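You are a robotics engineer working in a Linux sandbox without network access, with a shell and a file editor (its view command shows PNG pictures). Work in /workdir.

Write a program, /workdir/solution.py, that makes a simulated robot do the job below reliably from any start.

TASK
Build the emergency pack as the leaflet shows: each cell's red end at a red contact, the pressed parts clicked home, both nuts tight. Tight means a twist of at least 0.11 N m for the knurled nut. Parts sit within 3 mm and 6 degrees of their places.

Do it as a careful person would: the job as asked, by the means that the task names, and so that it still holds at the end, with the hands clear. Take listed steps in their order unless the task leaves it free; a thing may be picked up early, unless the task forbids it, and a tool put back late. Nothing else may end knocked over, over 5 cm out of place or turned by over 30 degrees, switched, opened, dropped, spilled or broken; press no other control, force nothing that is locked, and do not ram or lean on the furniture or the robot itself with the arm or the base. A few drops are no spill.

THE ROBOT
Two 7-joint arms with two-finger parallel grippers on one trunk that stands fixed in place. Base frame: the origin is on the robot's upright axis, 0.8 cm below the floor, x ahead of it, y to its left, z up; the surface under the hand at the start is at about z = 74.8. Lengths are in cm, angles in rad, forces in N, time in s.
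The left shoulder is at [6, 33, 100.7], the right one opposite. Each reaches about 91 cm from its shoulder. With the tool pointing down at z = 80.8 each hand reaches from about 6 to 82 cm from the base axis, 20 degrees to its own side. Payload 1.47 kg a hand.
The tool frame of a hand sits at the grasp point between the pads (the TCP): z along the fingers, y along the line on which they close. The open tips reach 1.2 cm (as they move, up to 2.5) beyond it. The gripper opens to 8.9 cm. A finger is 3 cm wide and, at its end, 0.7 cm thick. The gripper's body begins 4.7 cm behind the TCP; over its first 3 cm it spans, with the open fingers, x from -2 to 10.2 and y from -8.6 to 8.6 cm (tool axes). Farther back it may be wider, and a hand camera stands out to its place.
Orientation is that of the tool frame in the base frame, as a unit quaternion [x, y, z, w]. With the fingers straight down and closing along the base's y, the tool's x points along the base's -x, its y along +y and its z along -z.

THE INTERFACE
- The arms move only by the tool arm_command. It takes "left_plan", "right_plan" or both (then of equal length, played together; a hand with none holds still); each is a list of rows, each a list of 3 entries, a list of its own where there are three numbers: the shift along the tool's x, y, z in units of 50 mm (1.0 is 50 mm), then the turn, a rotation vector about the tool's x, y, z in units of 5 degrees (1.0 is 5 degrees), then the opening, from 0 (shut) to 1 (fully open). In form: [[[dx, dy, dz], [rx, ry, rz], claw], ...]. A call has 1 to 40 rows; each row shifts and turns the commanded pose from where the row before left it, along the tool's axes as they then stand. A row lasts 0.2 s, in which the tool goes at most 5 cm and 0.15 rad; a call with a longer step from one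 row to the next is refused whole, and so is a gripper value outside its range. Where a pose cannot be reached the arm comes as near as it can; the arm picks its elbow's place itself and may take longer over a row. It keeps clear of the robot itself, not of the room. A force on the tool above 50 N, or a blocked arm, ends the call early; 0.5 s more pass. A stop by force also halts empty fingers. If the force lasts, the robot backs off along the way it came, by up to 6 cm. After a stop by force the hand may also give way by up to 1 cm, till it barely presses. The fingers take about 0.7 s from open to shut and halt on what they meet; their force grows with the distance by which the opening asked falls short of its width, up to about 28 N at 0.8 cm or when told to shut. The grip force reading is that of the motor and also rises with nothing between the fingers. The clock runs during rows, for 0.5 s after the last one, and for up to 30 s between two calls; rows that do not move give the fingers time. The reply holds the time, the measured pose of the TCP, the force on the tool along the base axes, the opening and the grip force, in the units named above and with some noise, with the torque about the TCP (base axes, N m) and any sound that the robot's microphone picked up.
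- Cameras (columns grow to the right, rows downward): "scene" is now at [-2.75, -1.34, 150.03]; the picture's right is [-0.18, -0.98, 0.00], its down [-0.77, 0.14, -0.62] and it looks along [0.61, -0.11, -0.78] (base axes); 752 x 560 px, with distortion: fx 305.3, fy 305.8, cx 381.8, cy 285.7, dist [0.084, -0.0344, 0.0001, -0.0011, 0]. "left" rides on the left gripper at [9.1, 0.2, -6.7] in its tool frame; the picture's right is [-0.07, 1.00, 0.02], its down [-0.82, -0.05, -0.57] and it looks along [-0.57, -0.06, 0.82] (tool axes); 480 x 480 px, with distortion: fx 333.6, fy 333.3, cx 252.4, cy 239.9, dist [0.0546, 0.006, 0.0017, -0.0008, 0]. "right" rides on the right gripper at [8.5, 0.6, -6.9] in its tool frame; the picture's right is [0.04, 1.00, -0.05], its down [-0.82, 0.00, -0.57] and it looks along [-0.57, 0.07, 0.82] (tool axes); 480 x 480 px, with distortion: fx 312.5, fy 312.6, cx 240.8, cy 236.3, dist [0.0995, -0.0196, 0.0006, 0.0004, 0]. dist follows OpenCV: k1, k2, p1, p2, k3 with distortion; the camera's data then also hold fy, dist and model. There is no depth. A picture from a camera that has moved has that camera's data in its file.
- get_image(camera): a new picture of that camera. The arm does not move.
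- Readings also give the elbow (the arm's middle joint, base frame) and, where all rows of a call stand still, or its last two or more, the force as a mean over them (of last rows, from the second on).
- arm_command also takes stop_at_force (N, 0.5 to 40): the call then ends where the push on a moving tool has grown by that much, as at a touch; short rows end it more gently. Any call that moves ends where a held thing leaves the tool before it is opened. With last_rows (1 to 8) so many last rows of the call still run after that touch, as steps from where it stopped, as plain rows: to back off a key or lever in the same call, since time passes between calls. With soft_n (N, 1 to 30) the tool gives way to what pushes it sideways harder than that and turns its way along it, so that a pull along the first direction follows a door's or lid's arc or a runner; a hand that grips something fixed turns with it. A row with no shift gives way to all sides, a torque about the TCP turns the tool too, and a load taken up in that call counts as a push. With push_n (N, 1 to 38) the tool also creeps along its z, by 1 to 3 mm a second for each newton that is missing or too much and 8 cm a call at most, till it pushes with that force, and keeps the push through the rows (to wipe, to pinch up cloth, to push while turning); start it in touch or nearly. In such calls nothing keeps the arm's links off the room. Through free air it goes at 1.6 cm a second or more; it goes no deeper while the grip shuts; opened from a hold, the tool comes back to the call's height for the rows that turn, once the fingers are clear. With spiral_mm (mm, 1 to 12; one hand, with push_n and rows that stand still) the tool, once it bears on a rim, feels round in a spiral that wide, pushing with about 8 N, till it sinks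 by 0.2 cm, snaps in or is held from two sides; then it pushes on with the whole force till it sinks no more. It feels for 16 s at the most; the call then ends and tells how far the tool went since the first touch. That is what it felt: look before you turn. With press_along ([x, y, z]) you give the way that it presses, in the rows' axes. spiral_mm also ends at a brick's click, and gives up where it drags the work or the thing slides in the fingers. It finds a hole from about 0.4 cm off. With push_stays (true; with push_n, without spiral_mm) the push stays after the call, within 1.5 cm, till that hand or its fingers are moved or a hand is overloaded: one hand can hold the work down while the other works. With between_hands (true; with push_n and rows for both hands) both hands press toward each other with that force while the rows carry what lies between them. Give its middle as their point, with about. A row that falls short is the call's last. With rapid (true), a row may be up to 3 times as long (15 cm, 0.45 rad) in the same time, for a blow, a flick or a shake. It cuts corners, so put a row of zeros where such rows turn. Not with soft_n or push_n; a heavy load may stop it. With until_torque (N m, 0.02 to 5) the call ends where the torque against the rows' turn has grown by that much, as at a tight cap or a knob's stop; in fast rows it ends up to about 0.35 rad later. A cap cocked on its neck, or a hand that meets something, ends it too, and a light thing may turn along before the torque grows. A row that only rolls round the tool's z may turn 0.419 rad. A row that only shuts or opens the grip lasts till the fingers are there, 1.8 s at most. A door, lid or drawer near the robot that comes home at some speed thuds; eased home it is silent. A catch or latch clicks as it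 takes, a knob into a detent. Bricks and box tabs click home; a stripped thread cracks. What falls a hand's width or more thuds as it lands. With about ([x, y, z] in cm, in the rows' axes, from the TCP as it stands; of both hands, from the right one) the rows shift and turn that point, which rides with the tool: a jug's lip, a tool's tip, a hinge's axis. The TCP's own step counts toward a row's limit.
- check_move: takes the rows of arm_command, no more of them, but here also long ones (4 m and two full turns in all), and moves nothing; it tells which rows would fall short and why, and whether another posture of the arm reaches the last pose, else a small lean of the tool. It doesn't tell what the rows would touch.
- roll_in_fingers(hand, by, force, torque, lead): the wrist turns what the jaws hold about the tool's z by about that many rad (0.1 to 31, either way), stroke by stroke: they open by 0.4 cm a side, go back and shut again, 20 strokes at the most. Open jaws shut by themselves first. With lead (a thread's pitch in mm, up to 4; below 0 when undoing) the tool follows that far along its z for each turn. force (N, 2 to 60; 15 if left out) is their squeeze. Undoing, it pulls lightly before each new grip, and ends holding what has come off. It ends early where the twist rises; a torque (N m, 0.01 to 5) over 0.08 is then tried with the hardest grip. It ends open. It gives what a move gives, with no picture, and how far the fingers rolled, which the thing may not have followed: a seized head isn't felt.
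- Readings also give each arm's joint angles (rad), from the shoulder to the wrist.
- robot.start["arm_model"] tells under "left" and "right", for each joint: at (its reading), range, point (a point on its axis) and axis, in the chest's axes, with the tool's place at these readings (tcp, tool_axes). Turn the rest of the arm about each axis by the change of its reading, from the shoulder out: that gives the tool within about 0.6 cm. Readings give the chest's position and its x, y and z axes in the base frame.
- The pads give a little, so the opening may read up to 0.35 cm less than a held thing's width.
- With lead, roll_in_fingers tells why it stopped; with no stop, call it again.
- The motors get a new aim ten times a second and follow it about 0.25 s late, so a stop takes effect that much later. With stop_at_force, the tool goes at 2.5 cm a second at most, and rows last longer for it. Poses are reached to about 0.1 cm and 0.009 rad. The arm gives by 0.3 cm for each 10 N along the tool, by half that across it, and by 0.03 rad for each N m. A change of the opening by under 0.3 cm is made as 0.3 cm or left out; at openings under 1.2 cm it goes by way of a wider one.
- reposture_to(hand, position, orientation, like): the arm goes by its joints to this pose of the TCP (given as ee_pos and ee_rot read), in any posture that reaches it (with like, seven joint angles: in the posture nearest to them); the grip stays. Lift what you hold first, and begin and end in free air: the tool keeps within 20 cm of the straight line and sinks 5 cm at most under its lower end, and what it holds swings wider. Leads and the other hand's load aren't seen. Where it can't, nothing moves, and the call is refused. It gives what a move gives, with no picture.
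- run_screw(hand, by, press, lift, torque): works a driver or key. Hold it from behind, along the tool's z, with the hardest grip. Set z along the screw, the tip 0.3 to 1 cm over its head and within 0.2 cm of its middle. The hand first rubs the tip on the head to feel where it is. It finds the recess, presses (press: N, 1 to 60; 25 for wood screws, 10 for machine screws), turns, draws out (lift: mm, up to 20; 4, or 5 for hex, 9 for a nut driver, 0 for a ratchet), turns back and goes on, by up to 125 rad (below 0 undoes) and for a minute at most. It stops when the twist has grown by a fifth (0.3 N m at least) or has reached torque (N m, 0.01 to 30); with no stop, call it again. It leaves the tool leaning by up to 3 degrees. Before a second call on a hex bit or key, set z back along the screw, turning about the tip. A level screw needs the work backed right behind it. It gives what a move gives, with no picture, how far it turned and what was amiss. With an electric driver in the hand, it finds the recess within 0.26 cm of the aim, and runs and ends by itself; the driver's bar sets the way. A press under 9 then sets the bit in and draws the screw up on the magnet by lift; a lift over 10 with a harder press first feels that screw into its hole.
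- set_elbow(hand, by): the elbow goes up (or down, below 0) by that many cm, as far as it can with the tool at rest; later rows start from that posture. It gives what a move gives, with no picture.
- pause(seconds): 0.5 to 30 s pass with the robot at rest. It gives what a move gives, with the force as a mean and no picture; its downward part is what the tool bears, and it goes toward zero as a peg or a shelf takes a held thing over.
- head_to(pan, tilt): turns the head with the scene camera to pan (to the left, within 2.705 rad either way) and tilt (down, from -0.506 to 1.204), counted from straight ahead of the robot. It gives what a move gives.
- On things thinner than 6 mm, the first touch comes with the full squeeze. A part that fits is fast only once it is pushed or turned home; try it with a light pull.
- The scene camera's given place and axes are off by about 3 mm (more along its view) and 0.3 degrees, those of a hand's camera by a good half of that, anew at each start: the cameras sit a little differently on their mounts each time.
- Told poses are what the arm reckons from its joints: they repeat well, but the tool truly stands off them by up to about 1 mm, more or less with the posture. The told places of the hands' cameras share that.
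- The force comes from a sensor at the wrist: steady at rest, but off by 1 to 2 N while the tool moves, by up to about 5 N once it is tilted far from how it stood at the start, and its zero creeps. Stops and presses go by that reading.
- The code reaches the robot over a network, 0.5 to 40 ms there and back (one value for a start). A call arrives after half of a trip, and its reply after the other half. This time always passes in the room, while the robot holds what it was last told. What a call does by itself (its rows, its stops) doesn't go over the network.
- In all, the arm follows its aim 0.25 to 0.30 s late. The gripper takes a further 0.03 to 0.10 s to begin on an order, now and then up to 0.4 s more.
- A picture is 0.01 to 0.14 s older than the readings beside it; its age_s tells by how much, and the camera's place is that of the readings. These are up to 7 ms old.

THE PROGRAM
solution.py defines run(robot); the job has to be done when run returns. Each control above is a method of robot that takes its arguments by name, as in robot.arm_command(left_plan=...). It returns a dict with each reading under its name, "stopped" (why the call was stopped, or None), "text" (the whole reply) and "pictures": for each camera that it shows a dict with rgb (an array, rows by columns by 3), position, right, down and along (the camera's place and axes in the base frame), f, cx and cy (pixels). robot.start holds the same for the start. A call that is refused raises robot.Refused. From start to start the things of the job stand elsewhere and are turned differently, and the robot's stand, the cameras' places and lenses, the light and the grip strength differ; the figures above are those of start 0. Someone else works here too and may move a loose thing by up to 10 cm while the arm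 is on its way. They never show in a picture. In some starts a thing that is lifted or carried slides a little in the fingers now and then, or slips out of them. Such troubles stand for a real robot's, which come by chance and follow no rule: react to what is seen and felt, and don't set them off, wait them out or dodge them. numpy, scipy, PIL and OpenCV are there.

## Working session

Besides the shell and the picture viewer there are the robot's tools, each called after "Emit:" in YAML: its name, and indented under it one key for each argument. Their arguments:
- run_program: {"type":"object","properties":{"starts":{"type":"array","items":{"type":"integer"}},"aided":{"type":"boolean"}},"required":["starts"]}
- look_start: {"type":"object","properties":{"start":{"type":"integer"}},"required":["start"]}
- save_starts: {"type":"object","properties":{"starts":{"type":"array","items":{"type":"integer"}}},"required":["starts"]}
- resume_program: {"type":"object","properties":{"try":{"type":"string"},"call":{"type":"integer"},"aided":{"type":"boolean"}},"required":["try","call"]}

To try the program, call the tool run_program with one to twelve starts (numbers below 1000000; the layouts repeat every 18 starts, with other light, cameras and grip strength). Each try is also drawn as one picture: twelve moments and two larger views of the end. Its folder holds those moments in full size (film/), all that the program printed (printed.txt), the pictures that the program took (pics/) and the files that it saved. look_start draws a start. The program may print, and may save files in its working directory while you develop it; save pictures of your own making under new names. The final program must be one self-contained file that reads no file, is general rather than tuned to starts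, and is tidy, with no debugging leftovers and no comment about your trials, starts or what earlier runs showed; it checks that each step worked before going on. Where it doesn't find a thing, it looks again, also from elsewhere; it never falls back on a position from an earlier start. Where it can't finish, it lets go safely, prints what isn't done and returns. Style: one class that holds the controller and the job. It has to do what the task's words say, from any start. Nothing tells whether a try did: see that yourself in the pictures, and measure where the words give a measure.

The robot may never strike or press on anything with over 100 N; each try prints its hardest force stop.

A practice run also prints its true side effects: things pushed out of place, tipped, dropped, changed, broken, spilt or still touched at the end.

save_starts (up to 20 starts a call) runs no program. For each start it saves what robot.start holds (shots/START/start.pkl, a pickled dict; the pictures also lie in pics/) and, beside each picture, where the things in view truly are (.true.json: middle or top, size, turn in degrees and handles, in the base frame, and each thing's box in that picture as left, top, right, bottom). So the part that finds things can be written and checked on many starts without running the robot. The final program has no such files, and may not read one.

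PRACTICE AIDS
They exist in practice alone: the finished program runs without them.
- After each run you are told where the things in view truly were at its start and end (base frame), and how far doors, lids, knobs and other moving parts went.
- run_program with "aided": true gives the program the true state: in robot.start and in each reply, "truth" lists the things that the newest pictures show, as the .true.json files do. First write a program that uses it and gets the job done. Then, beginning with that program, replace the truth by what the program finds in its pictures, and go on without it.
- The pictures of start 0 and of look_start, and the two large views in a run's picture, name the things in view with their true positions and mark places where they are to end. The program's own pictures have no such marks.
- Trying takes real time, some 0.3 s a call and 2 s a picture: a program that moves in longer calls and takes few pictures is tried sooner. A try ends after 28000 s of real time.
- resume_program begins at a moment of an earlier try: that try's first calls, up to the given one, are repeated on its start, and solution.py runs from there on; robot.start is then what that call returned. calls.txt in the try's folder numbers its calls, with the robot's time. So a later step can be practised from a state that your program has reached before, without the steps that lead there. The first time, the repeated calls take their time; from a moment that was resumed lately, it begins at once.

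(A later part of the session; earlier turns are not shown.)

View /workdir/v/a.png

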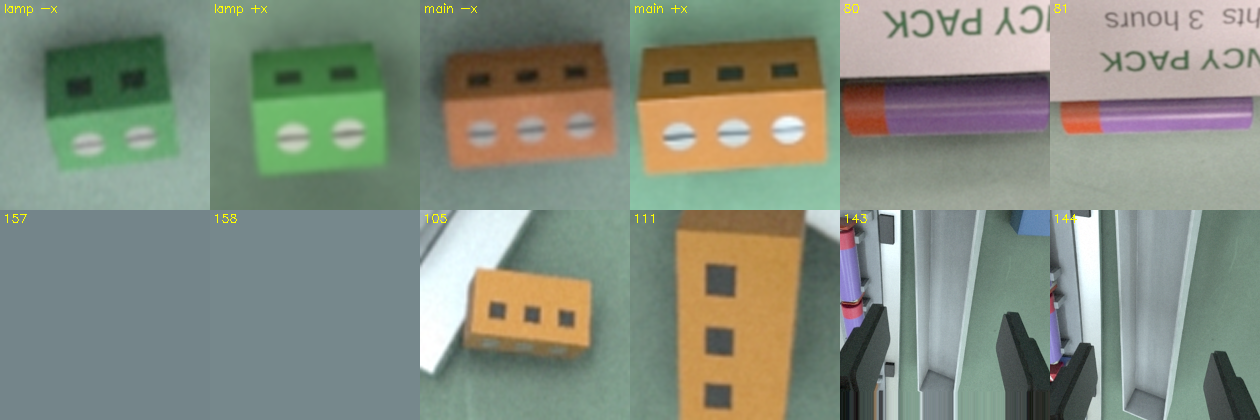

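```bash
cd /workdir && cat mk.sh && wc -l src/*.py && cat src/a_head.py src/b_move.py
```

```text
#!/bin/bash
cd /workdir; cat src/[a-z]_*.py > solution.py
for h in "$@"; do cat dev/$h.py >> solution.py; done
python3 -c "import ast;ast.parse(open('solution.py').read())" && wc -l solution.py
  304 src/a_head.py
  201 src/b_move.py
  334 src/c_see.py
  139 src/d_plan.py
  327 src/e_job.py
 1305 total
"""Builds the emergency pack in the order of its leaflet.

The hand cameras find each part by matching a model of it to colours and edges. A part is taken from above, felt into
its seat and pressed till it clicks; the nuts are run down to a set twist. A part that lies on its side or out of
straight reach is first stood on a free spot of the table.

Lengths are in cm, forces in N. A pose is a 4 x 4 matrix in the base frame unless it is said otherwise. The frame of a
part lies in the middle of its foot; the x of the chassis points to its green end.
"""
from functools import cache
from itertools import product
from types import SimpleNamespace as Record

import cv2
import numpy as np
from numpy.linalg import inv, norm
from scipy.spatial.transform import Rotation


# ---------------------------------------------------------------------------------------------------------- geometry

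UP = np.array([0.0, 0.0, 1.0])


def frame(position=(0, 0, 0), axes=np.eye(3)):
    pose = np.eye(4)
    pose[:3, :3], pose[:3, 3] = axes, position
    return pose


def rotation(vector):
    return cv2.Rodrigues(np.array(vector, float))[0]


def rotation_vector(axes):
    return Rotation.from_matrix(axes).as_rotvec()


def squared_up(axes):
    """The rotation nearest to axes that were rounded."""
    u, _, v = np.linalg.svd(axes)
    return u @ v


def shift(x=0.0, y=0.0, z=0.0):
    return frame((x, y, z))


def turn(axis, degrees):
    return frame(axes=rotation(np.eye(3)["xyz".index(axis)] * np.radians(degrees)))


def carry(pose, points):
    return np.asarray(points, float) @ pose[:3, :3].T + pose[:3, 3]


def spun(places, yaws):
    """Level poses at these places, turned by these angles (rad)."""
    poses = np.tile(np.eye(4), (len(places), 1, 1))
    poses[:, 0, 0] = poses[:, 1, 1] = np.cos(yaws)
    poses[:, 1, 0], poses[:, 0, 1] = np.sin(yaws), -np.sin(yaws)
    poses[:, :3, 3] = places
    return poses


def angle(a, b):
    """Degrees between two unit vectors."""
    return np.degrees(np.arccos(np.clip(np.dot(a, b), -1, 1)))


def near(a, b, apart, degrees, point=(0, 0, 0)):
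    """Whether two poses agree within a distance, taken at one of their points, and an angle."""
    return (norm(carry(a, point) - carry(b, point)) < apart
            and norm(rotation_vector(a[:3, :3].T @ b[:3, :3])) < np.radians(degrees))


def levelled(pose, pivot):
    """The pose turned about one of its points so that its steepest axis stands upright."""
    steepest = pose[:3, abs(pose[2, :3]).argmax()]
    across = np.cross(steepest * np.sign(steepest[2]), UP)
    axes = rotation(across * np.arcsin(norm(across)) / (norm(across) + 1e-12)) @ pose[:3, :3]
    return frame(carry(pose, pivot), axes) @ frame(-pivot)


def stand(pose, point):
    """The level frame at a point of a pose, turned like its flattest axis."""
    x, y = pose[:2, abs(pose[2, :3]).round(1).argmin()]
    return spun([carry(pose, point)], np.arctan2(y, x))[0]


def lowest(shape, pose):
    return carry(pose, shape.points)[:, 2].min()


def ramp(value, zero, one):
    return np.clip((value - zero) / (one - zero), 0, 1)


def box(length, width, foot, top, x=0.0, y=0.0):
    """A convex solid, given by the corners of its two end faces."""
    return np.array([[(x + a * length / 2, y + b * width / 2, z) for a, b in ((-1, -1), (1, -1), (1, 1), (-1, 1))]
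                     for z in (foot, top)])


def rod(radius, foot, top, x=0.0, y=0.0):
    around = np.linspace(0, 2 * np.pi, 24 if radius > 0.55 else 12, endpoint=False)
    return np.array([[(x + radius * np.cos(a), y + radius * np.sin(a), z) for a in around] for z in (foot, top)])


def wire(solids, spacing):
    """Points along all edges of these solids."""
    ends = [pair for low, high in solids
            for pair in zip([*low, *high, *low], [*np.roll(low, 1, 0), *np.roll(high, 1, 0), *high])]
    return np.concatenate([np.linspace(a, b, int(norm(b - a) / spacing) + 1, endpoint=False) for a, b in ends])


def faces(solid):
    """The outward planes of a solid: its sides, then its two ends."""
    low, high = solid
    end = np.cross(low[1] - low[0], low[2] - low[1])
    normals = np.r_[np.cross(np.roll(low, -1, 0) - low, high - low), [end, end]]
    points = np.r_[low, [low[0], high[0]]]
    normals *= (np.sign(((points - solid.mean((0, 1))) * normals).sum(1)) / norm(normals, axis=1))[:, None]
    return np.c_[normals, -(normals * points).sum(1)]


def body(solids):
    planes = [faces(solid) for solid in solids]
    return Record(planes=np.concatenate(planes), starts=np.cumsum([0] + [len(p) for p in planes[:-1]]))


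def distance(solids, points):
    """How far each point is outside a body, at least."""
    return np.maximum.reduceat(points @ solids.planes[:, :3].T + solids.planes[:, 3], solids.starts, axis=1).min(1)


def hidden(solids, points, eye):
    """Which points a body hides from the eye."""
    near = points @ solids.planes[:, :3].T + solids.planes[:, 3] + 0.005
    far = solids.planes[:, :3] @ eye + solids.planes[:, 3] + 0.005
    crossing = near / (near - far + 1e-12)
    enters = np.maximum.reduceat(np.where(near > 0, np.where(far > 0, 2, crossing), 0), solids.starts, axis=1)
    leaves = np.minimum.reduceat(np.where((near <= 0) & (far > 0), crossing, 1), solids.starts, axis=1)
    return (enters < leaves).any(1)


def model(pieces, spacing=0.2):
    """Samples along the edges of coloured solids, each with the normals of the two faces that meet there."""
    rows = []
    for colour, solid in pieces:
        (low, high), normals = solid, faces(solid)[:, :3]
        n = len(low)
        margin = np.clip(np.median(np.ptp(solid, axis=(0, 1))) / 5, 0.25, 1.5)
        channel = COLOURS.index(colour) if colour else -1
        for i, j in zip(range(n), np.roll(range(n), -1)):
            for a, b, other in ((low[i], low[j], n), (high[i], high[j], n + 1), (low[j], high[j], j)):
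                count = max(1, int(norm(b - a) / spacing))
                rows += [np.r_[a + (b - a) * (k + 0.5) / count, (b - a) / count, normals[i], normals[other],
                               n < 8 or other >= n, channel, margin] for k in range(count)]
    rows = np.random.default_rng(0).permutation(rows)
    channel = rows[:, 13].astype(int)
    return Record(pieces=pieces, body=body([solid for _, solid in pieces]), points=rows[:, :3], steps=rows[:, 3:6],
                  normals=(rows[:, 6:9], rows[:, 9:12]), sharp=rows[:, 12] > 0, channel=channel, margin=rows[:, 14],
                  few=np.concatenate([np.flatnonzero(channel == c)[:200] for c in range(len(COLOURS))]))


# ---------------------------------------------------------------------------------------------------------- the pack

HUES = {"red": (-8, 17), "orange": (22, 9), "yellow": (52, 13), "green": (130, 22), "blue": (213, 19),
        "purple": (267, 26)}                    # middle and half width, degrees
COLOURS = [*HUES, "white", "black"]
WARM, COLD, GREY = ("red", "orange", "yellow"), ("blue", "purple"), ("white", "black")
KINDRED = {**dict.fromkeys(WARM, WARM), **dict.fromkeys(COLD, COLD), "green": ("green",), "white": ("white",),
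           "black": GREY, None: GREY}    # what each colour may be taken for
TABLE_RGB = np.array([110.0, 140.0, 120.0], np.float32)
FOUND, SURE = 0.4, 0.58                         # the scores that a match needs from afar and from close by
FIRM_PUSH = 40                                  # the most that a part gets to make it click
JIG_HEIGHT = 0.6
UPRIGHT, ON_SIDE, ON_END, ON_HEAD = np.eye(4), turn("y", 90), turn("x", 90), turn("x", 180)


def looks(pieces, spacing=0.2, repeats=360, marks=(), rests=(UPRIGHT,), plain=None):
    """What a kind of thing looks like.

    pieces: its coloured solids, the main one first. repeats: the turn after which it looks the same, 0 if round.
    marks: spots on its faces as (middle, normal, radius, how much paler as a log ratio). rests: the ways it can lie.
    plain: a point at which the main colour shows, if the middle of the main solid will not do.
    """
    return Record(model=model(pieces, spacing), repeats=repeats, marks=marks, rests=rests,
                  plain=pieces[0][1].mean((0, 1)) if plain is None else np.array(plain))


def part(pieces, hold, size, tip, lead, seated=0.42, push=FIRM_PUSH, **appearance):
    """The looks of a kind of part and how it is handled.

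    hold, size: the middle and the size of what the fingers take. tip: the height of the finger tips over its foot.
    lead: how high over its seat it is still free. seated: how high over it, at most, once it has found its way in.
    """
    return Record(**vars(looks(pieces, **appearance)), hold=np.array(hold, float), size=np.array(size), tip=tip,
                  lead=lead, seated=seated, push=push)


def terminal(colour, length, screws):
    return part([(colour, box(1.28, length - 0.02, 0, 1.47))], (0, 0, 0.75), (1.3, length, 1.5), tip=0.6, repeats=180, lead=1.2,
                marks=[((0, y, 1.5), UP, 0.29, 0.25) for y in screws], rests=(UPRIGHT, ON_SIDE, ON_END, ON_HEAD))


def lying(solid):
    return solid[..., [2, 0, 1]]


CHASSIS = [("white", box(35.7, 7.85, -0.6, 0)), (None, box(32.2, 4.6, 0, 0.5)),
           ("orange", box(1.3, 2.7, 0.5, 0.8, -12.8)), ("green", box(1.3, 1.9, 0.5, 0.8, 12.8)),
           *[("black", box(2.5, 1.2, 0, 0.4, x, y)) for x in (-9.75, 9.75) for y in (-2.9, 2.9)],
           *[("black", box(1.2, 3, 0, 0.4, x)) for x in (-16.7, 16.7)],
           *[(None, rod(*stud, x)) for stud in ((0.5, 0.5, 2.6), (0.24, 2.6, 4)) for x in (-14.9, 14.9)],
           *[(None, box(0.8, 3.4, 0.5, 0.8, x)) for x in (-9.8, -5)],
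           *[(None, box(0.2, 1.4, 0.5, 2.4, x)) for x in (-3.8, 3.4)],
           *[("red", box(0.2, 1.4, 0.5, 2.4, x)) for x in (3, 10.2)],
           *[(None, box(0.6, 0.3, 0.5, 1.8, x, y)) for x in (-2.8, 2, 4.4, 9.2) for y in (-1.08, 1.08)],
           *[(None, box(0.6, 1.86, 0.5, 0.8, x)) for x in (-2.8, 2, 4.4, 9.2)]]

KINDS = {
    "chassis": looks(CHASSIS, 0.3),
    "leaflet": looks([("white", np.array([[(x, 0, 0), (x, 15, 26), (x, 15, 25), (x, 0.5, 0)] for x in (-21, 21)]))],
                     1, plain=(0, 1.5, 2.6)),
    "tray": looks([("black", box(9, 8, 0, 0.4))], 0.4, repeats=180),
    "hood": part([("white", box(23.2, 4.57, 0, 3)), (None, rod(0.23, 3, 3.7))], (0, 0, 1.5), (23.2, 4.6, 3), tip=1.3,
                 repeats=180, lead=2.8, seated=0.45, marks=[((0, 0, 3.3), UP, 0.3, -0.25)]),
    "cover": part([("blue", box(4.35, 4.54, 0, 2.38)), (None, box(4, 4.2, -0.01, 0))], (0, 0, 1.2), (4.4, 4.6, 2.4),
                  tip=0.9, repeats=360, lead=3.4, push=6,
                  marks=[((1, 0, 2.4), UP, 0.33, -1.0), ((2.2, 0, 1.1), (1, 0, 0), 0.5, -0.4)],
                  rests=(UPRIGHT, ON_SIDE, inv(ON_SIDE), ON_END, inv(ON_END), ON_HEAD)),
    "board": part([("blue", box(5.8, 3.4, 0, 0.16)), ("yellow", box(1.87, 2.17, 0.16, 1.62, -0.75, 0.2)),
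                   (None, rod(0.3, 0.16, 0.88, -2.4, 1))], (-0.3, 0.2, 1), (1.95, 2.2, 1.3), tip=0.5, repeats=360,
                  lead=1.3, seated=0.48, rests=(UPRIGHT, ON_END, inv(ON_END), ON_HEAD), plain=(1.7, -0.4, 0.1)),
    "cell": part([("purple", lying(rod(0.9, -3.25, 1.9, 0, 0.9))), ("red", lying(rod(0.9, 1.9, 3.1, 0, 0.9)))],
                 (0, 0, 0.9), (6.5, 1.8, 1.8), tip=0.3, repeats=360, lead=2, seated=1.2),
    "mains terminal": terminal("orange", 2.7, (-0.8, 0, 0.8)),
    "lamp terminal": terminal("green", 1.9, (-0.4, 0.4)),
    "fuse": part([("red", box(0.97, 1.98, 0, 1.47))], (0.04, 0, 0.75), (1, 2, 1.5), tip=0.7, repeats=180, lead=1.9,
                 marks=[mark for y in (-0.46, 0.46) for mark in (((0, y, 1.5), UP, 0.3, 0.25), ((0, y, 0), -UP, 0.17, -0.2))],
                 rests=(UPRIGHT, ON_SIDE, ON_END, ON_HEAD)),
    "button": part([("yellow", rod(0.78, 0, 1.17))], (0, 0, 0.6), (1.6, 1.6, 1.2), tip=0.3, repeats=0, lead=1.3,
                   marks=[((0, 0, 0), -UP, 0.25, -0.3)], rests=(UPRIGHT, ON_SIDE, ON_HEAD)),
    "nut": part([("black", rod(1.13, 1, 2.17)), (None, rod(0.63, 0, 1))], (0, 0, 1.6), (2.2, 2.2, 1.2), tip=0.95,
                repeats=0, lead=1.7, seated=0.75, push=0, marks=[((0, 0, 2.2), UP, 0.26, -0.25), ((0, 0, 0), -UP, 0.26, -0.25)],
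                rests=(UPRIGHT, ON_SIDE, ON_HEAD)),
}
SEARCH_ORDER = ["hood", "cover", "board", "cell", "mains terminal", "fuse", "button", "lamp terminal", "nut"]

# The leaflet's steps: each part with its seat in the frame of the chassis.
STEPS = [("board", shift(-7.4, 0, 0.8)), ("fuse", shift(-5.6, 0.4, 0.96)),
         ("cell", shift(-0.42, 0, 0.92)), ("cell", shift(6.78, 0, 0.92)),
         ("mains terminal", shift(-12.8, 0, 0.8)), ("lamp terminal", shift(12.8, 0, 0.8)),
         ("hood", shift(0, 0, 0.5)), ("button", shift(0, 0, 3.5)),
         ("cover", shift(-13.9, 0, 0.5) @ turn("z", 180)), ("cover", shift(13.9, 0, 0.5)),
         ("nut", shift(-14.9, 0, 2.9)), ("nut", shift(14.9, 0, 2.9))]
NUT_TWIST = 0.17                                # N m
NUT_PITCH, NUT_THREAD = 0.8, 4.8                # mm
BENCH = ((-60, 60), (-36, 44))                  # the table round the jig; a wall stands at its right end
WALLS = [box(20, 200, -9, 99, 69), box(200, 20, -9, 99, 0, 54), box(40, 200, -9, 22, -84)]    # the last: the next table
LEAFLET_ROOM = np.array([[(x, -1.2, -1), (x, 15.2, 27.5), (x, 17, 27.5), (x, 21, -1)] for x in (-21.4, 21.4)])
ROUGH_TABLE_HEIGHT = 74.4                       # where the search for the jig begins

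# --------------------------------------------------------------------------------------------------------- the robot

HANDS = ("left", "right")
FULL_OPENING = 8.9
DOWN = turn("y", 180)
WRIST, WRIST_OFFSET, ARM_LENGTH = shift(z=-24.7), 7.6, 65.2
HOVER = 5                                       # how high over a grip the hand stops to look
GAPES = (1.8, 0.8)                              # how much wider than a part the fingers come down
LEANS = (0, 10, -10, 22, -22, 34, -34, 45, -45, 54, -54, 62, -62)    # degrees
TIPPING = 0.8                                   # the share of a quarter turn after which a part falls the rest
AROUND = ((-3, 0), (0, 4), (0, -4), (4, 0))     # where else a second view of a part may be taken from
PROBES = sorted(((0.11 * (i + j / 2), 0.095 * j) for i, j in product(range(-3, 4), repeat=2)), key=norm)[:31]
TUCKED = (-0.1, 0, 2.25, 0, 1)                  # joints 2 to 6 with the hand drawn in and high
PARKED = {"left": shift(30, 35, 132) @ turn("z", 120) @ DOWN, "right": shift(30, -31, 132) @ turn("z", -120) @ DOWN}
SURVEY_LINES = (("right", -30), ("left", 38), ("left", 3))
PALM = [box(6.2, 9, -12, -4.3), box(10.8, 9, -14, -7.4), box(9, 6, -11, -4.3, 6.5)]    # body, its back, the camera


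def tip_depth(opening):
    """How far the finger tips reach beyond the TCP."""
    return np.sqrt(5.5 ** 2 - ((opening - 1.9) / 2) ** 2) - 3


def fingers(opening):
    """Pads, ribs and knuckles in the frame of the tool."""
    tip = tip_depth(opening)
    layers = ((3.1, 0.75, 4, 0), (1.9, 1.5, 4, 0.6), (3.2, 2.6, 5, 3), (3.2, 6.1 - 0.18 * opening, 9, 5))
    return [box(width, thickness, tip - back, tip - front, 0, side * (opening + thickness) / 2)
            for side in (-1, 1) for width, thickness, back, front in layers]


@cache
def hand_points(opening):
    return np.r_[wire(fingers(opening), 0.5), wire(PALM, 1.5)]


class PackBuilder:
    """Sees, plans and moves; a step that goes wrong raises RuntimeError and is taken up anew."""

    def __init__(self, robot):
        self.robot, self.readings = robot, dict(robot.start)
        self.random = np.random.default_rng(0)
        self.offsets = {hand: np.zeros(3) for hand in HANDS}
        self.arms = {hand: self.make_arm(hand) for hand in HANDS}
        self.table = ROUGH_TABLE_HEIGHT
        self.chassis = self.leaflet = self.tray = None
        self.loose, self.mounted, self.failed = [], [], []
        self.clicks = self.overviews = 0

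    def make_arm(self, hand):
        start, told = self.robot.start, self.robot.start["arm_model"][hand]
        chest = frame(start["chest position"], squared_up(np.transpose(start["chest axes"])))
        axes = np.array(told["axis"]) @ chest[:3, :3].T
        return Record(angles=np.array(told["at"]), limits=np.transpose(told["range"]), points=carry(chest, told["point"]),
                      axes=axes / norm(axes, axis=1)[:, None],
                      tool=chest @ frame(told["tcp"], squared_up(np.transpose(told["tool_axes"]))),
                      camera_mount=inv(self.pose(hand)) @ self.camera_pose(start["pictures"][hand]),
                      camera_error=np.eye(4), gains=None, aim=self.pose(hand), claw=1.0, load=None)

    def pose(self, hand):
        return frame(self.readings[f"{hand}_ee_pos"] + self.offsets[hand],
                     Rotation.from_quat(self.readings[f"{hand}_ee_rot"]).as_matrix())

    def opening(self, hand):
        return self.readings[f"{hand}_gripper_width"]

    def force(self, hand):
        return np.array(self.readings[f"{hand}_wrist_force"])

    def joints(self, hand):
        return np.array(self.readings[f"{hand}_joint angles"])

    # ------------------------------------------------------------------------------------------------ reach and room

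    def forward(self, hand, posture):
        """The tool's pose in a posture, and a point on the axis of each joint with its direction."""
        arm, moved, points, axes = self.arms[hand], np.eye(4), [], []
        for point, axis, change in zip(arm.points, arm.axes, posture - arm.angles):
            points.append(carry(moved, point))
            axes.append(moved[:3, :3] @ axis)
            spin = rotation(axis * change)
            moved = moved @ frame(point - spin @ point, spin)
        return moved @ arm.tool, np.array(points), np.array(axes)

    def outward(self, hand, pose):
        """The level line from the shoulder to a pose."""
        return (pose[:3, 3] - self.arms[hand].points[0]) * [1, 1, 0]

    def posture(self, hand, pose, seed=None):
        """Joint angles that reach a pose with the elbow on top and the wrist bent forward, or None."""
        arm, free = self.arms[hand], [0, 1, 3, 4, 5, 6]
        x, y, z = carry(inv(pose @ WRIST), arm.points[0])
        if not 15 < np.hypot(np.hypot(x, y) - WRIST_OFFSET, z) < ARM_LENGTH:
            return None
        if seed is None:
            x, y, _ = self.outward(hand, pose @ WRIST)
            seed = np.array([np.arctan2(y, x) * arm.axes[0, 2], 0.5, 0, 1.8, 0, 1.3, 0])
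            tool, _, axes = self.forward(hand, seed)
            seed[6] = np.arctan2(np.cross(tool[:3, 1], pose[:3, 1]) @ axes[6], tool[:3, 1] @ pose[:3, 1])
        posture = seed.copy()
        for _ in range(50):
            tool, points, axes = self.forward(hand, posture)
            miss = np.r_[pose[:3, 3] - tool[:3, 3], 30 * rotation_vector(pose[:3, :3] @ tool[:3, :3].T)]
            if norm(miss) < 0.02:
                posture = (posture + np.pi) % (2 * np.pi) - np.pi
                leeway = np.min([posture - arm.limits[0], arm.limits[1] - posture])
                return posture if leeway > 0.17 and posture[5] > 0.1 else None
            effect = np.c_[np.cross(axes, tool[:3, 3] - points), 30 * axes][free]
            step = np.linalg.solve(effect @ effect.T + (0.5 + norm(miss)) * np.eye(6), effect @ miss)
            posture[free] += step * min(1, 0.5 / abs(step).max())
            posture[3] = np.clip(posture[3], 0.5, 2.95)
        return None

    def pack_pieces(self):
        return CHASSIS + [(colour, carry(seat, solid)) for name, seat in self.mounted
                          for colour, solid in KINDS[name].model.pieces]

    def obstacles(self, apart_from=None, floor=-0.25, pack=True):
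        """All that is in the way, with the table's top taken as that much higher."""
        things = [thing for thing in (*self.loose, self.tray) if thing and thing is not apart_from]
        solids = [carry(thing.pose, solid) for thing in things for _, solid in KINDS[thing.name].model.pieces]
        solids += [carry(self.chassis, solid) for solid in WALLS + [solid for _, solid in self.pack_pieces() if pack]]
        solids += [rod(9, -40, 6) + arm.points[0] for arm in self.arms.values()]
        return body([*solids, carry(self.leaflet.pose, LEAFLET_ROOM), box(400, 400, 0, self.table + floor)])

    def clearance(self, hand, posture, points, obstacles):
        """The room left round the arm and round these points of the tool's frame."""
        tool, joints, _ = self.forward(hand, posture)
        links = np.array([joints[3], (joints[3] + joints[5]) / 2, joints[5], carry(tool, (0, 0, -24)), joints[6]])
        return min(distance(obstacles, carry(tool, points)).min(), (distance(obstacles, links) - (10, 7, 7, 6, 5)).min())

    # -------------------------------------------------------------------------------------------------------- moving

    def order(self, hand, aim, control, /, **arguments):
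        """Calls a control that takes the hand to its aim; returns why it stopped short, if it did."""
        arm, reply = self.arms[hand], control(**arguments)
        self.readings.update(reply)
        self.clicks += any(line.startswith("heard") and "snap" in line for line in reply["text"].splitlines())
        arm.aim = self.pose(hand) if reply["stopped"] or aim is None else aim
        fallen = "left the tool" in (reply["stopped"] or "")
        if arm.load and (fallen or self.opening(hand) < 0.6):
            plan, arm.load = arm.load, None
            self.forget(plan.thing)
            if not fallen:                      # it may be caught behind the pads
                self.rise(hand, 2)
                self.set_down(plan, plan.source, plan.source)
            raise RuntimeError("it slipped out of the fingers")
        return reply["stopped"]

    def forget(self, thing):
        self.loose = [other for other in self.loose if other is not thing]

    def play(self, hand, aim, step, still, **options):
        """Rows along the straight line to the aim, then some that stand still."""
        arm = self.arms[hand]
        way, twist = carry(inv(arm.aim), aim[:3, 3]), rotation_vector(arm.aim[:3, :3].T @ aim[:3, :3])
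        count = min(int(max(norm(way) / step, norm(twist) / 0.13)) + 1, 40 - still)
        rows = [[(way @ rotation(twist * k / count) / count / 5).tolist(), (np.degrees(twist) / count / 5).tolist(),
                 arm.claw] for k in range(count)] + [[[0, 0, 0], [0, 0, 0], arm.claw]] * still
        return self.order(hand, aim, self.robot.arm_command, **{f"{hand}_plan": rows}, **options)

    def glide(self, hand, aim, step=2.0, still=0):
        if stopped := self.play(hand, aim, step, still):
            raise RuntimeError(stopped)

    def feel(self, hand, aim, step=0.1, force=3):
        """Moves gently toward the aim; tells whether something was touched on the way."""
        arm = self.arms[hand]
        way = aim[:3, 3] - arm.aim[:3, 3]
        touched = self.play(hand, aim, step, 0, stop_at_force=force)
        arm.aim = frame(way * ((arm.aim[:3, 3] - aim[:3, 3]) @ way) / (way @ way + 1e-9)) @ aim
        return bool(touched)

    def set_fingers(self, hand, opening):
        self.arms[hand].claw = min(float(opening) / FULL_OPENING, 1.0)
        self.glide(hand, self.arms[hand].aim, still=1)

    def swing(self, hand, posture, stride=1.1):
        """Goes to a posture by legs along the straight way of the joints; a load is carried slowly."""
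        here = self.joints(hand)
        slowly = self.arms[hand].load and min(here[5], posture[5]) > 0.45
        count = int(abs(posture - here)[:6].max() / (0.35 if slowly else stride)) + 1
        for leg in np.linspace(here, posture, max(count, int(abs(posture - here)[6] / 2.5) + 1) + 1)[1:]:
            aim = self.forward(hand, leg)[0]
            if slowly or stride < 0.1:
                self.glide(hand, aim, step=2.5)
                continue
            try:
                if stopped := self.order(hand, aim, self.robot.reposture_to, hand=hand, like=leg.tolist(),
                                         position=(aim[:3, 3] - self.offsets[hand]).tolist(),
                                         orientation=Rotation.from_matrix(aim[:3, :3]).as_quat().tolist()):
                    raise RuntimeError(stopped)
            except self.robot.Refused:
                self.swing(hand, leg, stride / 4)

    def free_air(self, hand):
        """A measure of the room that a posture leaves round the arm and its load, above anything that lies loose."""
        load, points = self.arms[hand].load, hand_points(round(self.opening(hand), 1))[::2]
        if load:
            points = np.r_[points, carry(inv(load.grip), KINDS[load.thing.name].model.points[:200])]
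        obstacles = self.obstacles(load and load.thing, floor=3.2)
        return lambda posture: self.clearance(hand, posture, points, obstacles)

    def route(self, hand, goal, heights):
        """Postures for a clear way from above the hand to above the goal, at the lowest of these heights that has one."""
        room = self.free_air(hand)
        for height, tuck in product(heights, (False, True)):
            ends = []
            for pose, seed in ((self.arms[hand].aim, self.joints(hand)), (goal, self.posture(hand, goal))):
                rise = max(self.table + height - pose[2, 3], 0)
                ends.append(self.posture(hand, frame(rise * (UP - self.outward(hand, pose) / 300)) @ pose, seed))
            if any(end is None for end in ends) or (tuck and not height):
                continue
            stations = [ends[0], *(np.r_[end[0], TUCKED, end[6]] for end in ends if tuck), ends[1]]
            least = min(1.0, room(ends[0]) - 0.05, room(ends[1]) - 0.05)
            if all(room(posture) > least for a, b in zip(stations, stations[1:])
                   for posture in np.linspace(a, b, int(abs(b - a) @ (20, 20, 10, 15, 8, 8, 4)) + 2)):
                return stations
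        raise RuntimeError("there is no clear way for the arm")

    def travel(self, hand, goal):
        """Takes one hand to a pose in free air, after the other has made room."""
        other, = set(HANDS) - {hand}
        if goal is not PARKED[hand] and not near(self.arms[other].aim, PARKED[other], 3, 10):
            self.travel(other, PARKED[other])
        if self.leaflet is None:
            self.swing(hand, self.posture(hand, goal))
        else:
            short = near(self.arms[hand].aim, goal, 9, 20)
            first, *stations = self.route(hand, goal, (0, 11, 15, 21, 29)[not short:])
            if not near(self.arms[hand].aim, self.forward(hand, first)[0], 0.5, 2):
                self.glide(hand, self.forward(hand, first)[0])
            if not (short and near(self.forward(hand, stations[0])[0], goal, 0.5, 2) and abs(stations[0] - first).max() < 0.6):
                for posture in stations:
                    self.swing(hand, posture)
        self.glide(hand, goal, still=2)
        if not near(self.pose(hand), goal, 0.8, 4):
            self.arms[hand].aim = self.pose(hand)
            raise RuntimeError("the arm did not get there")
```

```bash
cd /workdir && cat src/c_see.py
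```

```text
    # ------------------------------------------------------------------------------------------------------ pictures

    def look(self, hand):
        return self.make_view(hand, self.robot.get_image(camera=hand)["pictures"][hand])

    @staticmethod
    def camera_pose(picture):
        return frame(picture["position"], squared_up(np.array([picture[k] for k in ("right", "down", "along")]).T))

    def make_view(self, hand, picture):
        """A picture with its camera, the pixels that the fingers leave free, and how much each is of each colour."""
        arm, told = self.arms[hand], self.camera_pose(picture)
        view = Record(hand=hand, picture=picture, told=told, camera=told @ arm.camera_error, tool=told @ inv(arm.camera_mount),
                      focal=np.array([picture["f"], picture["fy"]]), centre=np.array([picture["cx"], picture["cy"]]),
                      lens=np.array(picture["dist"], float), opening=self.opening(hand),
                      image=cv2.GaussianBlur(picture["rgb"].astype(np.float32), (0, 0), 0.6))
        view.free = np.zeros(view.image.shape[:2], bool)
        view.free[3:-3, 3:-3] = True
        for finger in fingers(view.opening):
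            view.free &= ~self.shadow(view, carry(view.tool, finger), 4)
        if arm.gains is None:
            table = [(x, y, ROUGH_TABLE_HEIGHT) for x in range(34, 64) for y in range(-44, 45)]
            row, column = self.pixels(view, table)
            arm.gains = TABLE_RGB / np.median(view.image[row, column][view.free[row, column]], axis=0)
        view.colours = self.colour_maps(view.image * arm.gains + 2)
        return view

    @staticmethod
    def colour_maps(image):
        def chroma(rgb):
            return (rgb @ np.array([1, -0.5 + 0.866j, -0.5 - 0.866j], np.complex64)) / rgb.max(-1)

        tint, brightness = chroma(image), image.mean(2)
        hue, strength, unlike_table = np.degrees(np.angle(tint)), abs(tint), abs(tint - chroma(TABLE_RGB))
        brightness /= np.percentile(brightness[unlike_table <= max(0.05, np.percentile(unlike_table, 5))], 60)
        maps = [ramp(abs((hue - middle + 180) % 360 - 180), half + 7, half)
                * (ramp(strength, 0.22, 0.3) if name == "green" else ramp(strength, 0.13, 0.25))
                for name, (middle, half) in HUES.items()]
        grey = ramp(unlike_table, 0.05, 0.11) * ramp(strength, 0.27, 0.2)
        black = np.maximum(grey * ramp(brightness, 1.3, 1.05), ramp(brightness, 0.65, 0.45) * ramp(strength, 0.45, 0.35))
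        return np.stack([*maps, grey * ramp(brightness, 0.55, 0.85), black], axis=-1)

    @staticmethod
    def project(view, points):
        local = (np.asarray(points, float) - view.camera[:3, 3]) @ view.camera[:3, :3]
        x, y = (np.clip(local[..., k] / np.maximum(local[..., 2], 0.1), -20, 20) for k in (0, 1))
        k1, k2, p1, p2, k3 = view.lens
        r = np.minimum(x * x + y * y, 1.5)
        scale = 1 + r * (k1 + r * (k2 + r * k3)) + 2 * (p1 * y + p2 * x)
        return np.stack([x * scale + p2 * r, y * scale + p1 * r], axis=-1) * view.focal + view.centre

    def pixels(self, view, points):
        """Rows and columns of points; what is out of sight falls on the border."""
        at = np.clip(self.project(view, points) + 0.5, 0, np.array(view.free.shape[::-1]) - 1).astype(int)
        return at[..., 1], at[..., 0]

    @staticmethod
    def sample(image, at):
        at = at.astype(np.float32)
        return cv2.remap(image, at[..., 0], at[..., 1], cv2.INTER_LINEAR, borderMode=cv2.BORDER_REPLICATE)

    def shadow(self, view, solid, border):
        """The pixels that a solid covers, grown or shrunk by a border."""
        hull = cv2.convexHull(np.round(self.project(view, wire([solid], 1))).astype(np.int32))
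        mask = cv2.fillConvexPoly(np.zeros(view.free.shape, np.uint8), hull, 1)
        return cv2.polylines(mask, [hull], True, int(border > 0), 2 * abs(border)) > 0

    def past(self, view, name, pose):
        """A copy of the view without the pixels that a thing hides."""
        shadows = [self.shadow(view, carry(pose, solid), 5) for _, solid in KINDS[name].model.pieces]
        return Record(**{**vars(view), "free": view.free & ~np.any(shadows, axis=0)})

    def without(self, views, pose, pieces):
        """Copies of the views in which these pieces, at a pose, have lost their colours and those like them."""
        copies = []
        for view in views:
            kept = np.ones(view.colours.shape, bool)
            for colour, solid in pieces:
                kept[self.shadow(view, carry(pose, solid), -3)] = True
                kept[self.shadow(view, carry(pose, solid), 3)] &= [name not in KINDRED[colour] for name in COLOURS]
            copies.append(Record(**{**vars(view), "colours": view.colours * kept}))
        return copies

    def find_edges(self, view, points, steps, reach):
        """For each edge sample: pixels to the likeliest edge across it, its weight, and pixels per cm of shift."""
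        at = self.project(view, points)
        along = self.project(view, points + steps / 2) - self.project(view, points - steps / 2)
        length = norm(along, axis=1) + 1e-9
        across = along[:, ::-1] * [1, -1] / length[:, None]
        offsets = np.arange(-reach - 1, reach + 1.1, 0.5)
        line = at[:, None] + offsets[:, None] * across[:, None]
        profile = sum(self.sample(view.image, line + k * along[:, None] / 3) for k in (-1, 0, 1)) / 3
        slope = norm(profile[:, 2:] - profile[:, :-2], axis=2)
        before, here, after, offsets = slope[:, :-2], slope[:, 1:-1], slope[:, 2:], offsets[2:-2]
        peaks = np.where((here >= before) & (here > after), np.sqrt(here) / (1 + (1.2 * offsets / reach) ** 2), 0)
        best = np.arange(len(points)), peaks.argmax(1)
        found = peaks[best] > 0
        fraction = 0.25 * (after - before)[best] / np.maximum((2 * here - before - after)[best], 1e-3)
        share = np.minimum(length, 6) / 6
        gain = np.stack([((self.project(view, points + 0.01 * axis) - at) * across).sum(1) for axis in np.eye(3)], 1)
        return Record(offset=offsets[best[1]] + fraction * found, share=share, across=across, gain=gain / 0.01,
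                      weight=share * found * ramp(here[best], 2, 8))

    @staticmethod
    def finger_edges(view):
        """Samples along the edges of the finger pads that a hand's camera sees."""
        lines = [((-1.1, 0.008, -0.17), (1.1, 0.008, -0.17), 12), ((-1.463, 0.008, -3.2), (-1.463, 0.008, -0.5), 16),
                 ((1.491, 0.37, -0.179), (1.491, 0.63, -0.179), 5), ((1.579, 0.705, -1.2), (1.579, 0.705, -0.4), 8)]
        steps = np.concatenate([np.tile(np.subtract(b, a) / n, (n, 1)) for a, b, n in lines])
        points = np.concatenate([np.linspace(a, b, n, endpoint=False) for a, b, n in lines]) + steps / 2
        points += (0, view.opening / 2, tip_depth(view.opening))
        mirror = [1, -1, 1]
        return carry(view.tool, np.r_[points, points * mirror]), np.r_[steps, steps * mirror] @ view.tool[:3, :3].T

    def calibrate(self, hand, views):
        """Finds how the camera truly sits on the hand, from where it sees the fingers."""
        first = views[0]
        points, steps = self.finger_edges(first)
        across = self.find_edges(first, points, steps, 2).across
        grey = cv2.GaussianBlur(np.log(first.image.mean(2) + 10), (0, 0), 1.5)
        slopes = np.dstack([cv2.Sobel(grey, -1, 1, 0), cv2.Sobel(grey, -1, 0, 1)])
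        shifts = np.array(list(product(np.arange(-0.6, 0.61, 0.06), repeat=3)))
        seen = self.sample(slopes, self.project(first, points - (shifts @ first.camera[:3, :3].T)[:, None]))
        error = np.r_[shifts[abs((seen * across).sum(2)).sum(1).argmax()], 0, 0, 0]
        prior = np.repeat([0.17, np.radians(0.17)], 3) ** -2
        for reach in (4, 3, 2, 2, 2):
            matrix, vector = np.diag(prior), -prior * error
            for view in views:
                view.camera = view.told @ frame(error[:3], rotation(error[3:]))
                points, steps = self.finger_edges(view)
                edges, axes = self.find_edges(view, points, steps, reach), view.camera[:3, :3]
                inside = (abs(self.project(view, points) - view.centre) < view.centre.min() - 15).all(1)
                weight = inside * edges.weight / (1 + (4 * edges.offset / reach) ** 2) / 0.2 ** 2
                effect = -np.c_[edges.gain @ axes, np.cross(points - view.camera[:3, 3], edges.gain) @ axes]
                matrix += effect.T @ (effect * weight[:, None])
                vector += effect.T @ (weight * edges.offset)
            error = error + np.linalg.solve(matrix, vector)
        self.arms[hand].camera_error = frame(error[:3], rotation(error[3:]))

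    # ------------------------------------------------------------------------------------------------ finding things

    def model_edges(self, shape, pose, view, reach):
        """The edges found near those that the view should show of a model, or None if it shows none."""
        eye = carry(inv(pose), view.camera[:3, 3])
        a, b = (((eye - shape.points) * normals).sum(1) > 0 for normals in shape.normals)
        shown = np.flatnonzero(((a != b) | (a & shape.sharp)) & view.free[self.pixels(view, carry(pose, shape.points))])
        shown = shown[~hidden(shape.body, shape.points[shown], eye)]
        if not len(shown):
            return None
        points = carry(pose, shape.points[shown])
        edges = self.find_edges(view, points, shape.steps[shown] @ pose[:3, :3].T, reach)
        edges.points = points
        return edges

    def refine(self, shape, pose, views, slack, axes=np.eye(3), expected=None, reaches=(5, 4, 3, 2, 2)):
        """Fits a pose to the edges in the views; also returns the share of the model's edges that they bear out.

        slack: how far it may lie from the expected pose along (cm) and about (degrees) the given axes.
        """
        expected = pose if expected is None else expected
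        prior = np.r_[slack[:3], np.radians(slack[3:])] ** -2
        middle = shape.points.mean(0)
        for reach in reaches:
            pivot = carry(pose, middle)
            back = np.r_[(carry(expected, middle) - pivot) @ axes,
                         rotation_vector(expected[:3, :3] @ pose[:3, :3].T) @ axes]
            matrix, vector, met, total = np.diag(prior), prior * back, 0, 1
            for edges in filter(None, (self.model_edges(shape, pose, view, reach) for view in views)):
                weight = edges.weight / (1 + (3 * edges.offset / reach) ** 2) ** 2 / 0.5 ** 2
                effect = np.c_[edges.gain @ axes, np.cross(edges.points - pivot, edges.gain) @ axes]
                matrix += effect.T @ (effect * weight[:, None])
                vector += effect.T @ (weight * edges.offset)
                met += edges.weight @ ramp(abs(edges.offset), 1.5, 0.5)
                total += edges.share.sum()
            step = np.linalg.solve(matrix, vector)
            pose = frame(pivot + axes @ step[:3], rotation(axes @ step[3:])) @ frame(-pivot) @ pose
        return pose, met / total

    def refine_widely(self, shape, expected, views, slack):
        """The best of the fits that begin round the expected pose."""
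        return max((self.refine(shape, expected @ shift(x, y), views, slack, expected=expected)
                    for x, y in product((0, -0.22, 0.22), repeat=2)), key=lambda fit: fit[1])

    def outline_scores(self, shape, poses, views, inset):
        """For each pose: how well the model's colours lie inside its outline and not outside it, from 0 to 1."""
        points, channel = shape.points[shape.few], shape.channel[shape.few]
        a, b = (normals[shape.few] for normals in shape.normals)
        outward = (a + b) * (np.minimum(inset, 1.2 * shape.margin[shape.few]) / norm(a + b, axis=1))[:, None]
        groups, group = np.unique(channel, return_inverse=True)
        gain, seen, whole = np.zeros((3, len(poses) * len(groups)))
        for view in views:
            near = np.flatnonzero((abs(self.project(view, poses[:, :3, 3]) - view.centre) < 1.7 * view.centre).all(1))
            axes, places = poses[near, :3, :3], poses[near, :3, 3]
            eyes = np.einsum("nji,nj->ni", axes, view.camera[:3, 3] - places)
            n, m = np.nonzero((eyes @ a.T > (points * a).sum(1)) != (eyes @ b.T > (points * b).sum(1)))
            inner, outer = (self.pixels(view, np.einsum("nij,nj->ni", axes[n], rim[m]) + places[n])
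                            for rim in (points - outward, points + outward))
            free = view.free[inner] & view.free[outer]
            contrast = view.colours[(*inner, channel[m])] - view.colours[(*outer, channel[m])]
            slot = near[n] * len(groups) + group[m]
            gain += np.bincount(slot, contrast * free, len(gain))
            seen += np.bincount(slot, free, len(gain))
            whole = np.maximum(whole, np.bincount(slot, None, len(gain)))
        return (gain / np.maximum(seen, 0.5 * whole + 1)).reshape(len(poses), -1).mean(1)

    def mark_score(self, kind, pose, views):
        """Above 0 where the marks that should show at this pose do, below 0 where they are missing."""
        ring = np.array([(np.cos(a), np.sin(a)) for a in np.linspace(0, 2 * np.pi, 16, endpoint=False)])
        gain, total = 0, 0.3
        for (middle, normal, radius, contrast), view in product(kind.marks, views):
            sight = view.camera[:3, 3] - carry(pose, middle)
            flat = ring @ np.linalg.svd([normal])[2][1:]
            rings = carry(pose, [middle + 0.6 * radius * flat, middle + 1.45 * radius * flat])
            weight = ramp(sight @ pose[:3, :3] @ normal / norm(sight), 0.15, 0.5)
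            weight *= view.free[self.pixels(view, rings)].all()
            shades = self.sample(view.image, self.project(view, rings))
            inner, outer = np.log((shades.min(2) if contrast > 0 else shades.max(2)) + 10)
            gain += weight * (2 * ramp(inner.mean() - np.median(outer), 0, contrast) - 1)
            total += weight
        return gain / total

    def guesses(self, kind, rest, views, area, heights):
        """The likeliest poses in one way of resting, from among those wherever a kind's main colour shows."""
        (colour, solid), margin, (origin, ranges) = kind.model.pieces[0], kind.model.margin.max(), area
        grid = np.stack(np.meshgrid(*(np.arange(*span, 1.4 * margin) for span in ranges), heights), -1).reshape(-1, 3)
        grid = carry(origin, grid) + UP * (carry(rest, kind.plain)[2] - lowest(kind.model, rest) - origin[2, 3])
        shade, seen = np.zeros((2, len(grid)))
        for view in views:
            at = self.pixels(view, grid)
            shade += view.colours[(*at, COLOURS.index(colour))] * view.free[at]
            seen += view.free[at]
        shade /= seen + 0.1
        places = grid[[k for k in np.argsort(-shade)[:400] if shade[k] > 0.3] or [0]]
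        span = np.radians(kind.repeats if abs(rest[2, 2]) > 0.5 else 360)
        yaws = np.linspace(0, span, int(span * np.ptp(solid, axis=(0, 1)).max() / 3 / margin) + 1, endpoint=False)
        poses = spun(np.repeat(places, len(yaws), 0), np.tile(yaws, len(places))) @ rest @ frame(-kind.plain)
        batches = np.array_split(poses, len(poses) // 1500 + 1)
        scores = np.concatenate([self.outline_scores(kind.model, batch, views, 2) for batch in batches])
        return self.best_few(kind, poses, scores, 24 if rest is UPRIGHT else 8, 0.3)

    @staticmethod
    def alike(kind, pose, others, apart, degrees):
        """Which of the other poses show the same as this one, within a distance and an angle."""
        middle = kind.model.points.mean(0)
        same = norm(others[..., :3, :3] @ middle + others[..., :3, 3] - carry(pose, middle), axis=-1) < apart
        heading = others[..., :3, 0] @ pose[:3, 0]
        heading = {0: 1, 180: abs(heading), 360: heading}[kind.repeats]
        return same & (np.minimum(heading, others[..., :3, 2] @ pose[:3, 2]) > np.cos(np.radians(degrees)))

    def best_few(self, kind, poses, scores, count, within):
        chosen, scores, least = [], scores.copy(), scores.max() - within
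        while len(chosen) < count and scores.max() > least:
            chosen.append(scores.argmax())
            scores[self.alike(kind, poses[chosen[-1]], poses, 2.2 * kind.model.margin.max(), 35)] = -9
        return poses[chosen]

    def home_in(self, kind, views, area, heights, freedom, rounds):
        """The few poses that match a kind's outline best, after shaking the likeliest guesses by less and less.

        freedom: how much they are shaken along and about x, y and z.
        """
        shape, tries = kind.model, 50
        poses = np.concatenate([self.guesses(kind, rest, views, area, heights) for rest in kind.rests])
        middle, length, margin = shape.points.mean(0), np.ptp(shape.points, axis=0).max(), shape.margin.max()
        for spread in np.geomspace(0.6 * margin, 0.04, rounds + int(4 * margin)):
            noise = self.random.normal(size=(len(poses) * tries, 6)) * spread * freedom
            noise[::tries] = 0
            trials = np.repeat(poses, tries, 0) @ frame(middle)
            trials[:, :3, 3] += noise[:, :3]
            trials[:, :3, :3] = Rotation.from_rotvec(noise[:, 3:] * 3 / length).as_matrix() @ trials[:, :3, :3]
            trials = trials @ frame(-middle)
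            scores = self.outline_scores(shape, trials, views, 0.08 + 2 * spread).reshape(-1, tries)
            poses, scores = trials[np.arange(len(poses)) * tries + scores.argmax(1)], scores.max(1)
        return self.best_few(kind, poses, scores, 8, 0.2)

    def find(self, name, views, area, height, doubt=0.005, belief=None):
        """The best match of a kind on a surface of that height. The area is a level frame with x and y ranges."""
        poses = self.home_in(KINDS[name], views, area, [height], (1, 1, doubt, 0, 0, 1), 4)
        return self.settle(name, poses, views, height, doubt, belief)

    def settle(self, name, poses, views, height, doubt, belief):
        """The best match among these poses and those that look like them, also lying a little higher."""
        kind, shape = KINDS[name], KINDS[name].model
        middle = shape.points.mean(0)
        eye = min((view.camera[:3, 3] for view in views), key=lambda eye: norm(eye - poses[0][:3, 3]))

        def match(pose, above=0.0):
            sight = carry(pose, middle) - eye
            pose = frame(sight * (height + above - lowest(shape, pose)) / sight[2] * (doubt < 1)) @ pose
            thing = self.judge(name, *self.refine(shape, pose, views, (1, 1, doubt, 0.05, 0.05, 10)), views)
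            believed = belief is not None and self.alike(kind, belief, thing.pose, 5, 30)
            thing.above, thing.merit = above, thing.merit + 0.05 * believed - 0.03 * (above > 0)
            return thing

        def best(things):
            return max(things, key=lambda thing: thing.merit)

        thing = max(map(match, poses), key=lambda thing: max(thing.merit, thing.score))
        for _ in range(2):
            thing = best([thing, *(match(thing.pose, above) for above in (0, 0.25, 0.5, 0.8, 1.1, 1.5))])
            others = self.lookalikes(kind, thing.pose)
            scores = self.outline_scores(shape, others, views, 0.3)
            others = [*others[scores > scores.max() - 0.3],
                      *(shift(x, y) @ thing.pose for x, y in product((-0.15, 0.15), repeat=2))]
            thing = best([thing, *(match(pose, thing.above) for pose in others)])
        return thing

    def find_part(self, name, views, area, enough, belief=None):
        """The best match of a loose part; unless it scores enough as it rests, it may lie askew or on the pack."""
        kind, thing = KINDS[name], self.find(name, views, area, self.table, belief=belief)
        if thing.score > enough:
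            return thing
        poses = self.home_in(kind, views, area, self.table + np.arange(0.3, 5), (1, 1, 1.5, 1.5, 1.5, 1), 10)
        fallen = max((self.judge(name, *self.refine(kind.model, pose, views, (1, 1, 1, 10, 10, 10)), views)
                      for pose in poses), key=lambda match: match.merit)
        level = levelled(fallen.pose, kind.hold)
        if near(level, fallen.pose, 1, 4) and lowest(kind.model, level) < self.table + 1.6:
            return max(thing, self.settle(name, [level], views, self.table, 0.005, belief), key=lambda match: match.merit)
        borne = distance(self.obstacles(floor=0), carry(fallen.pose, kind.model.points)).min() < 0.6
        return fallen if borne and fallen.score > thing.score + 0.1 else thing

    @staticmethod
    def lookalikes(kind, pose):
        """All ways in which a thing could lie with its middle and its edges where they are at this pose."""
        middle = kind.model.pieces[0][1].mean((0, 1))
        return np.array([stand(pose, middle) @ turn("z", yaw) @ rest @ frame(-middle)
                         for rest in kind.rests for yaw in (0, 90, 180, 270)])

    def judge(self, name, pose, support, views):
        """A thing at a pose, with a score from 0 to 1 for how well the views bear it out."""
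        score = (self.outline_scores(KINDS[name].model, pose[None], views, 0.22)[0] + support) / 2
        marks = self.mark_score(KINDS[name], pose, views)
        return Record(name=name, pose=pose, score=score, merit=score + 0.2 * marks + 0.04 * pose[2, 2])
```

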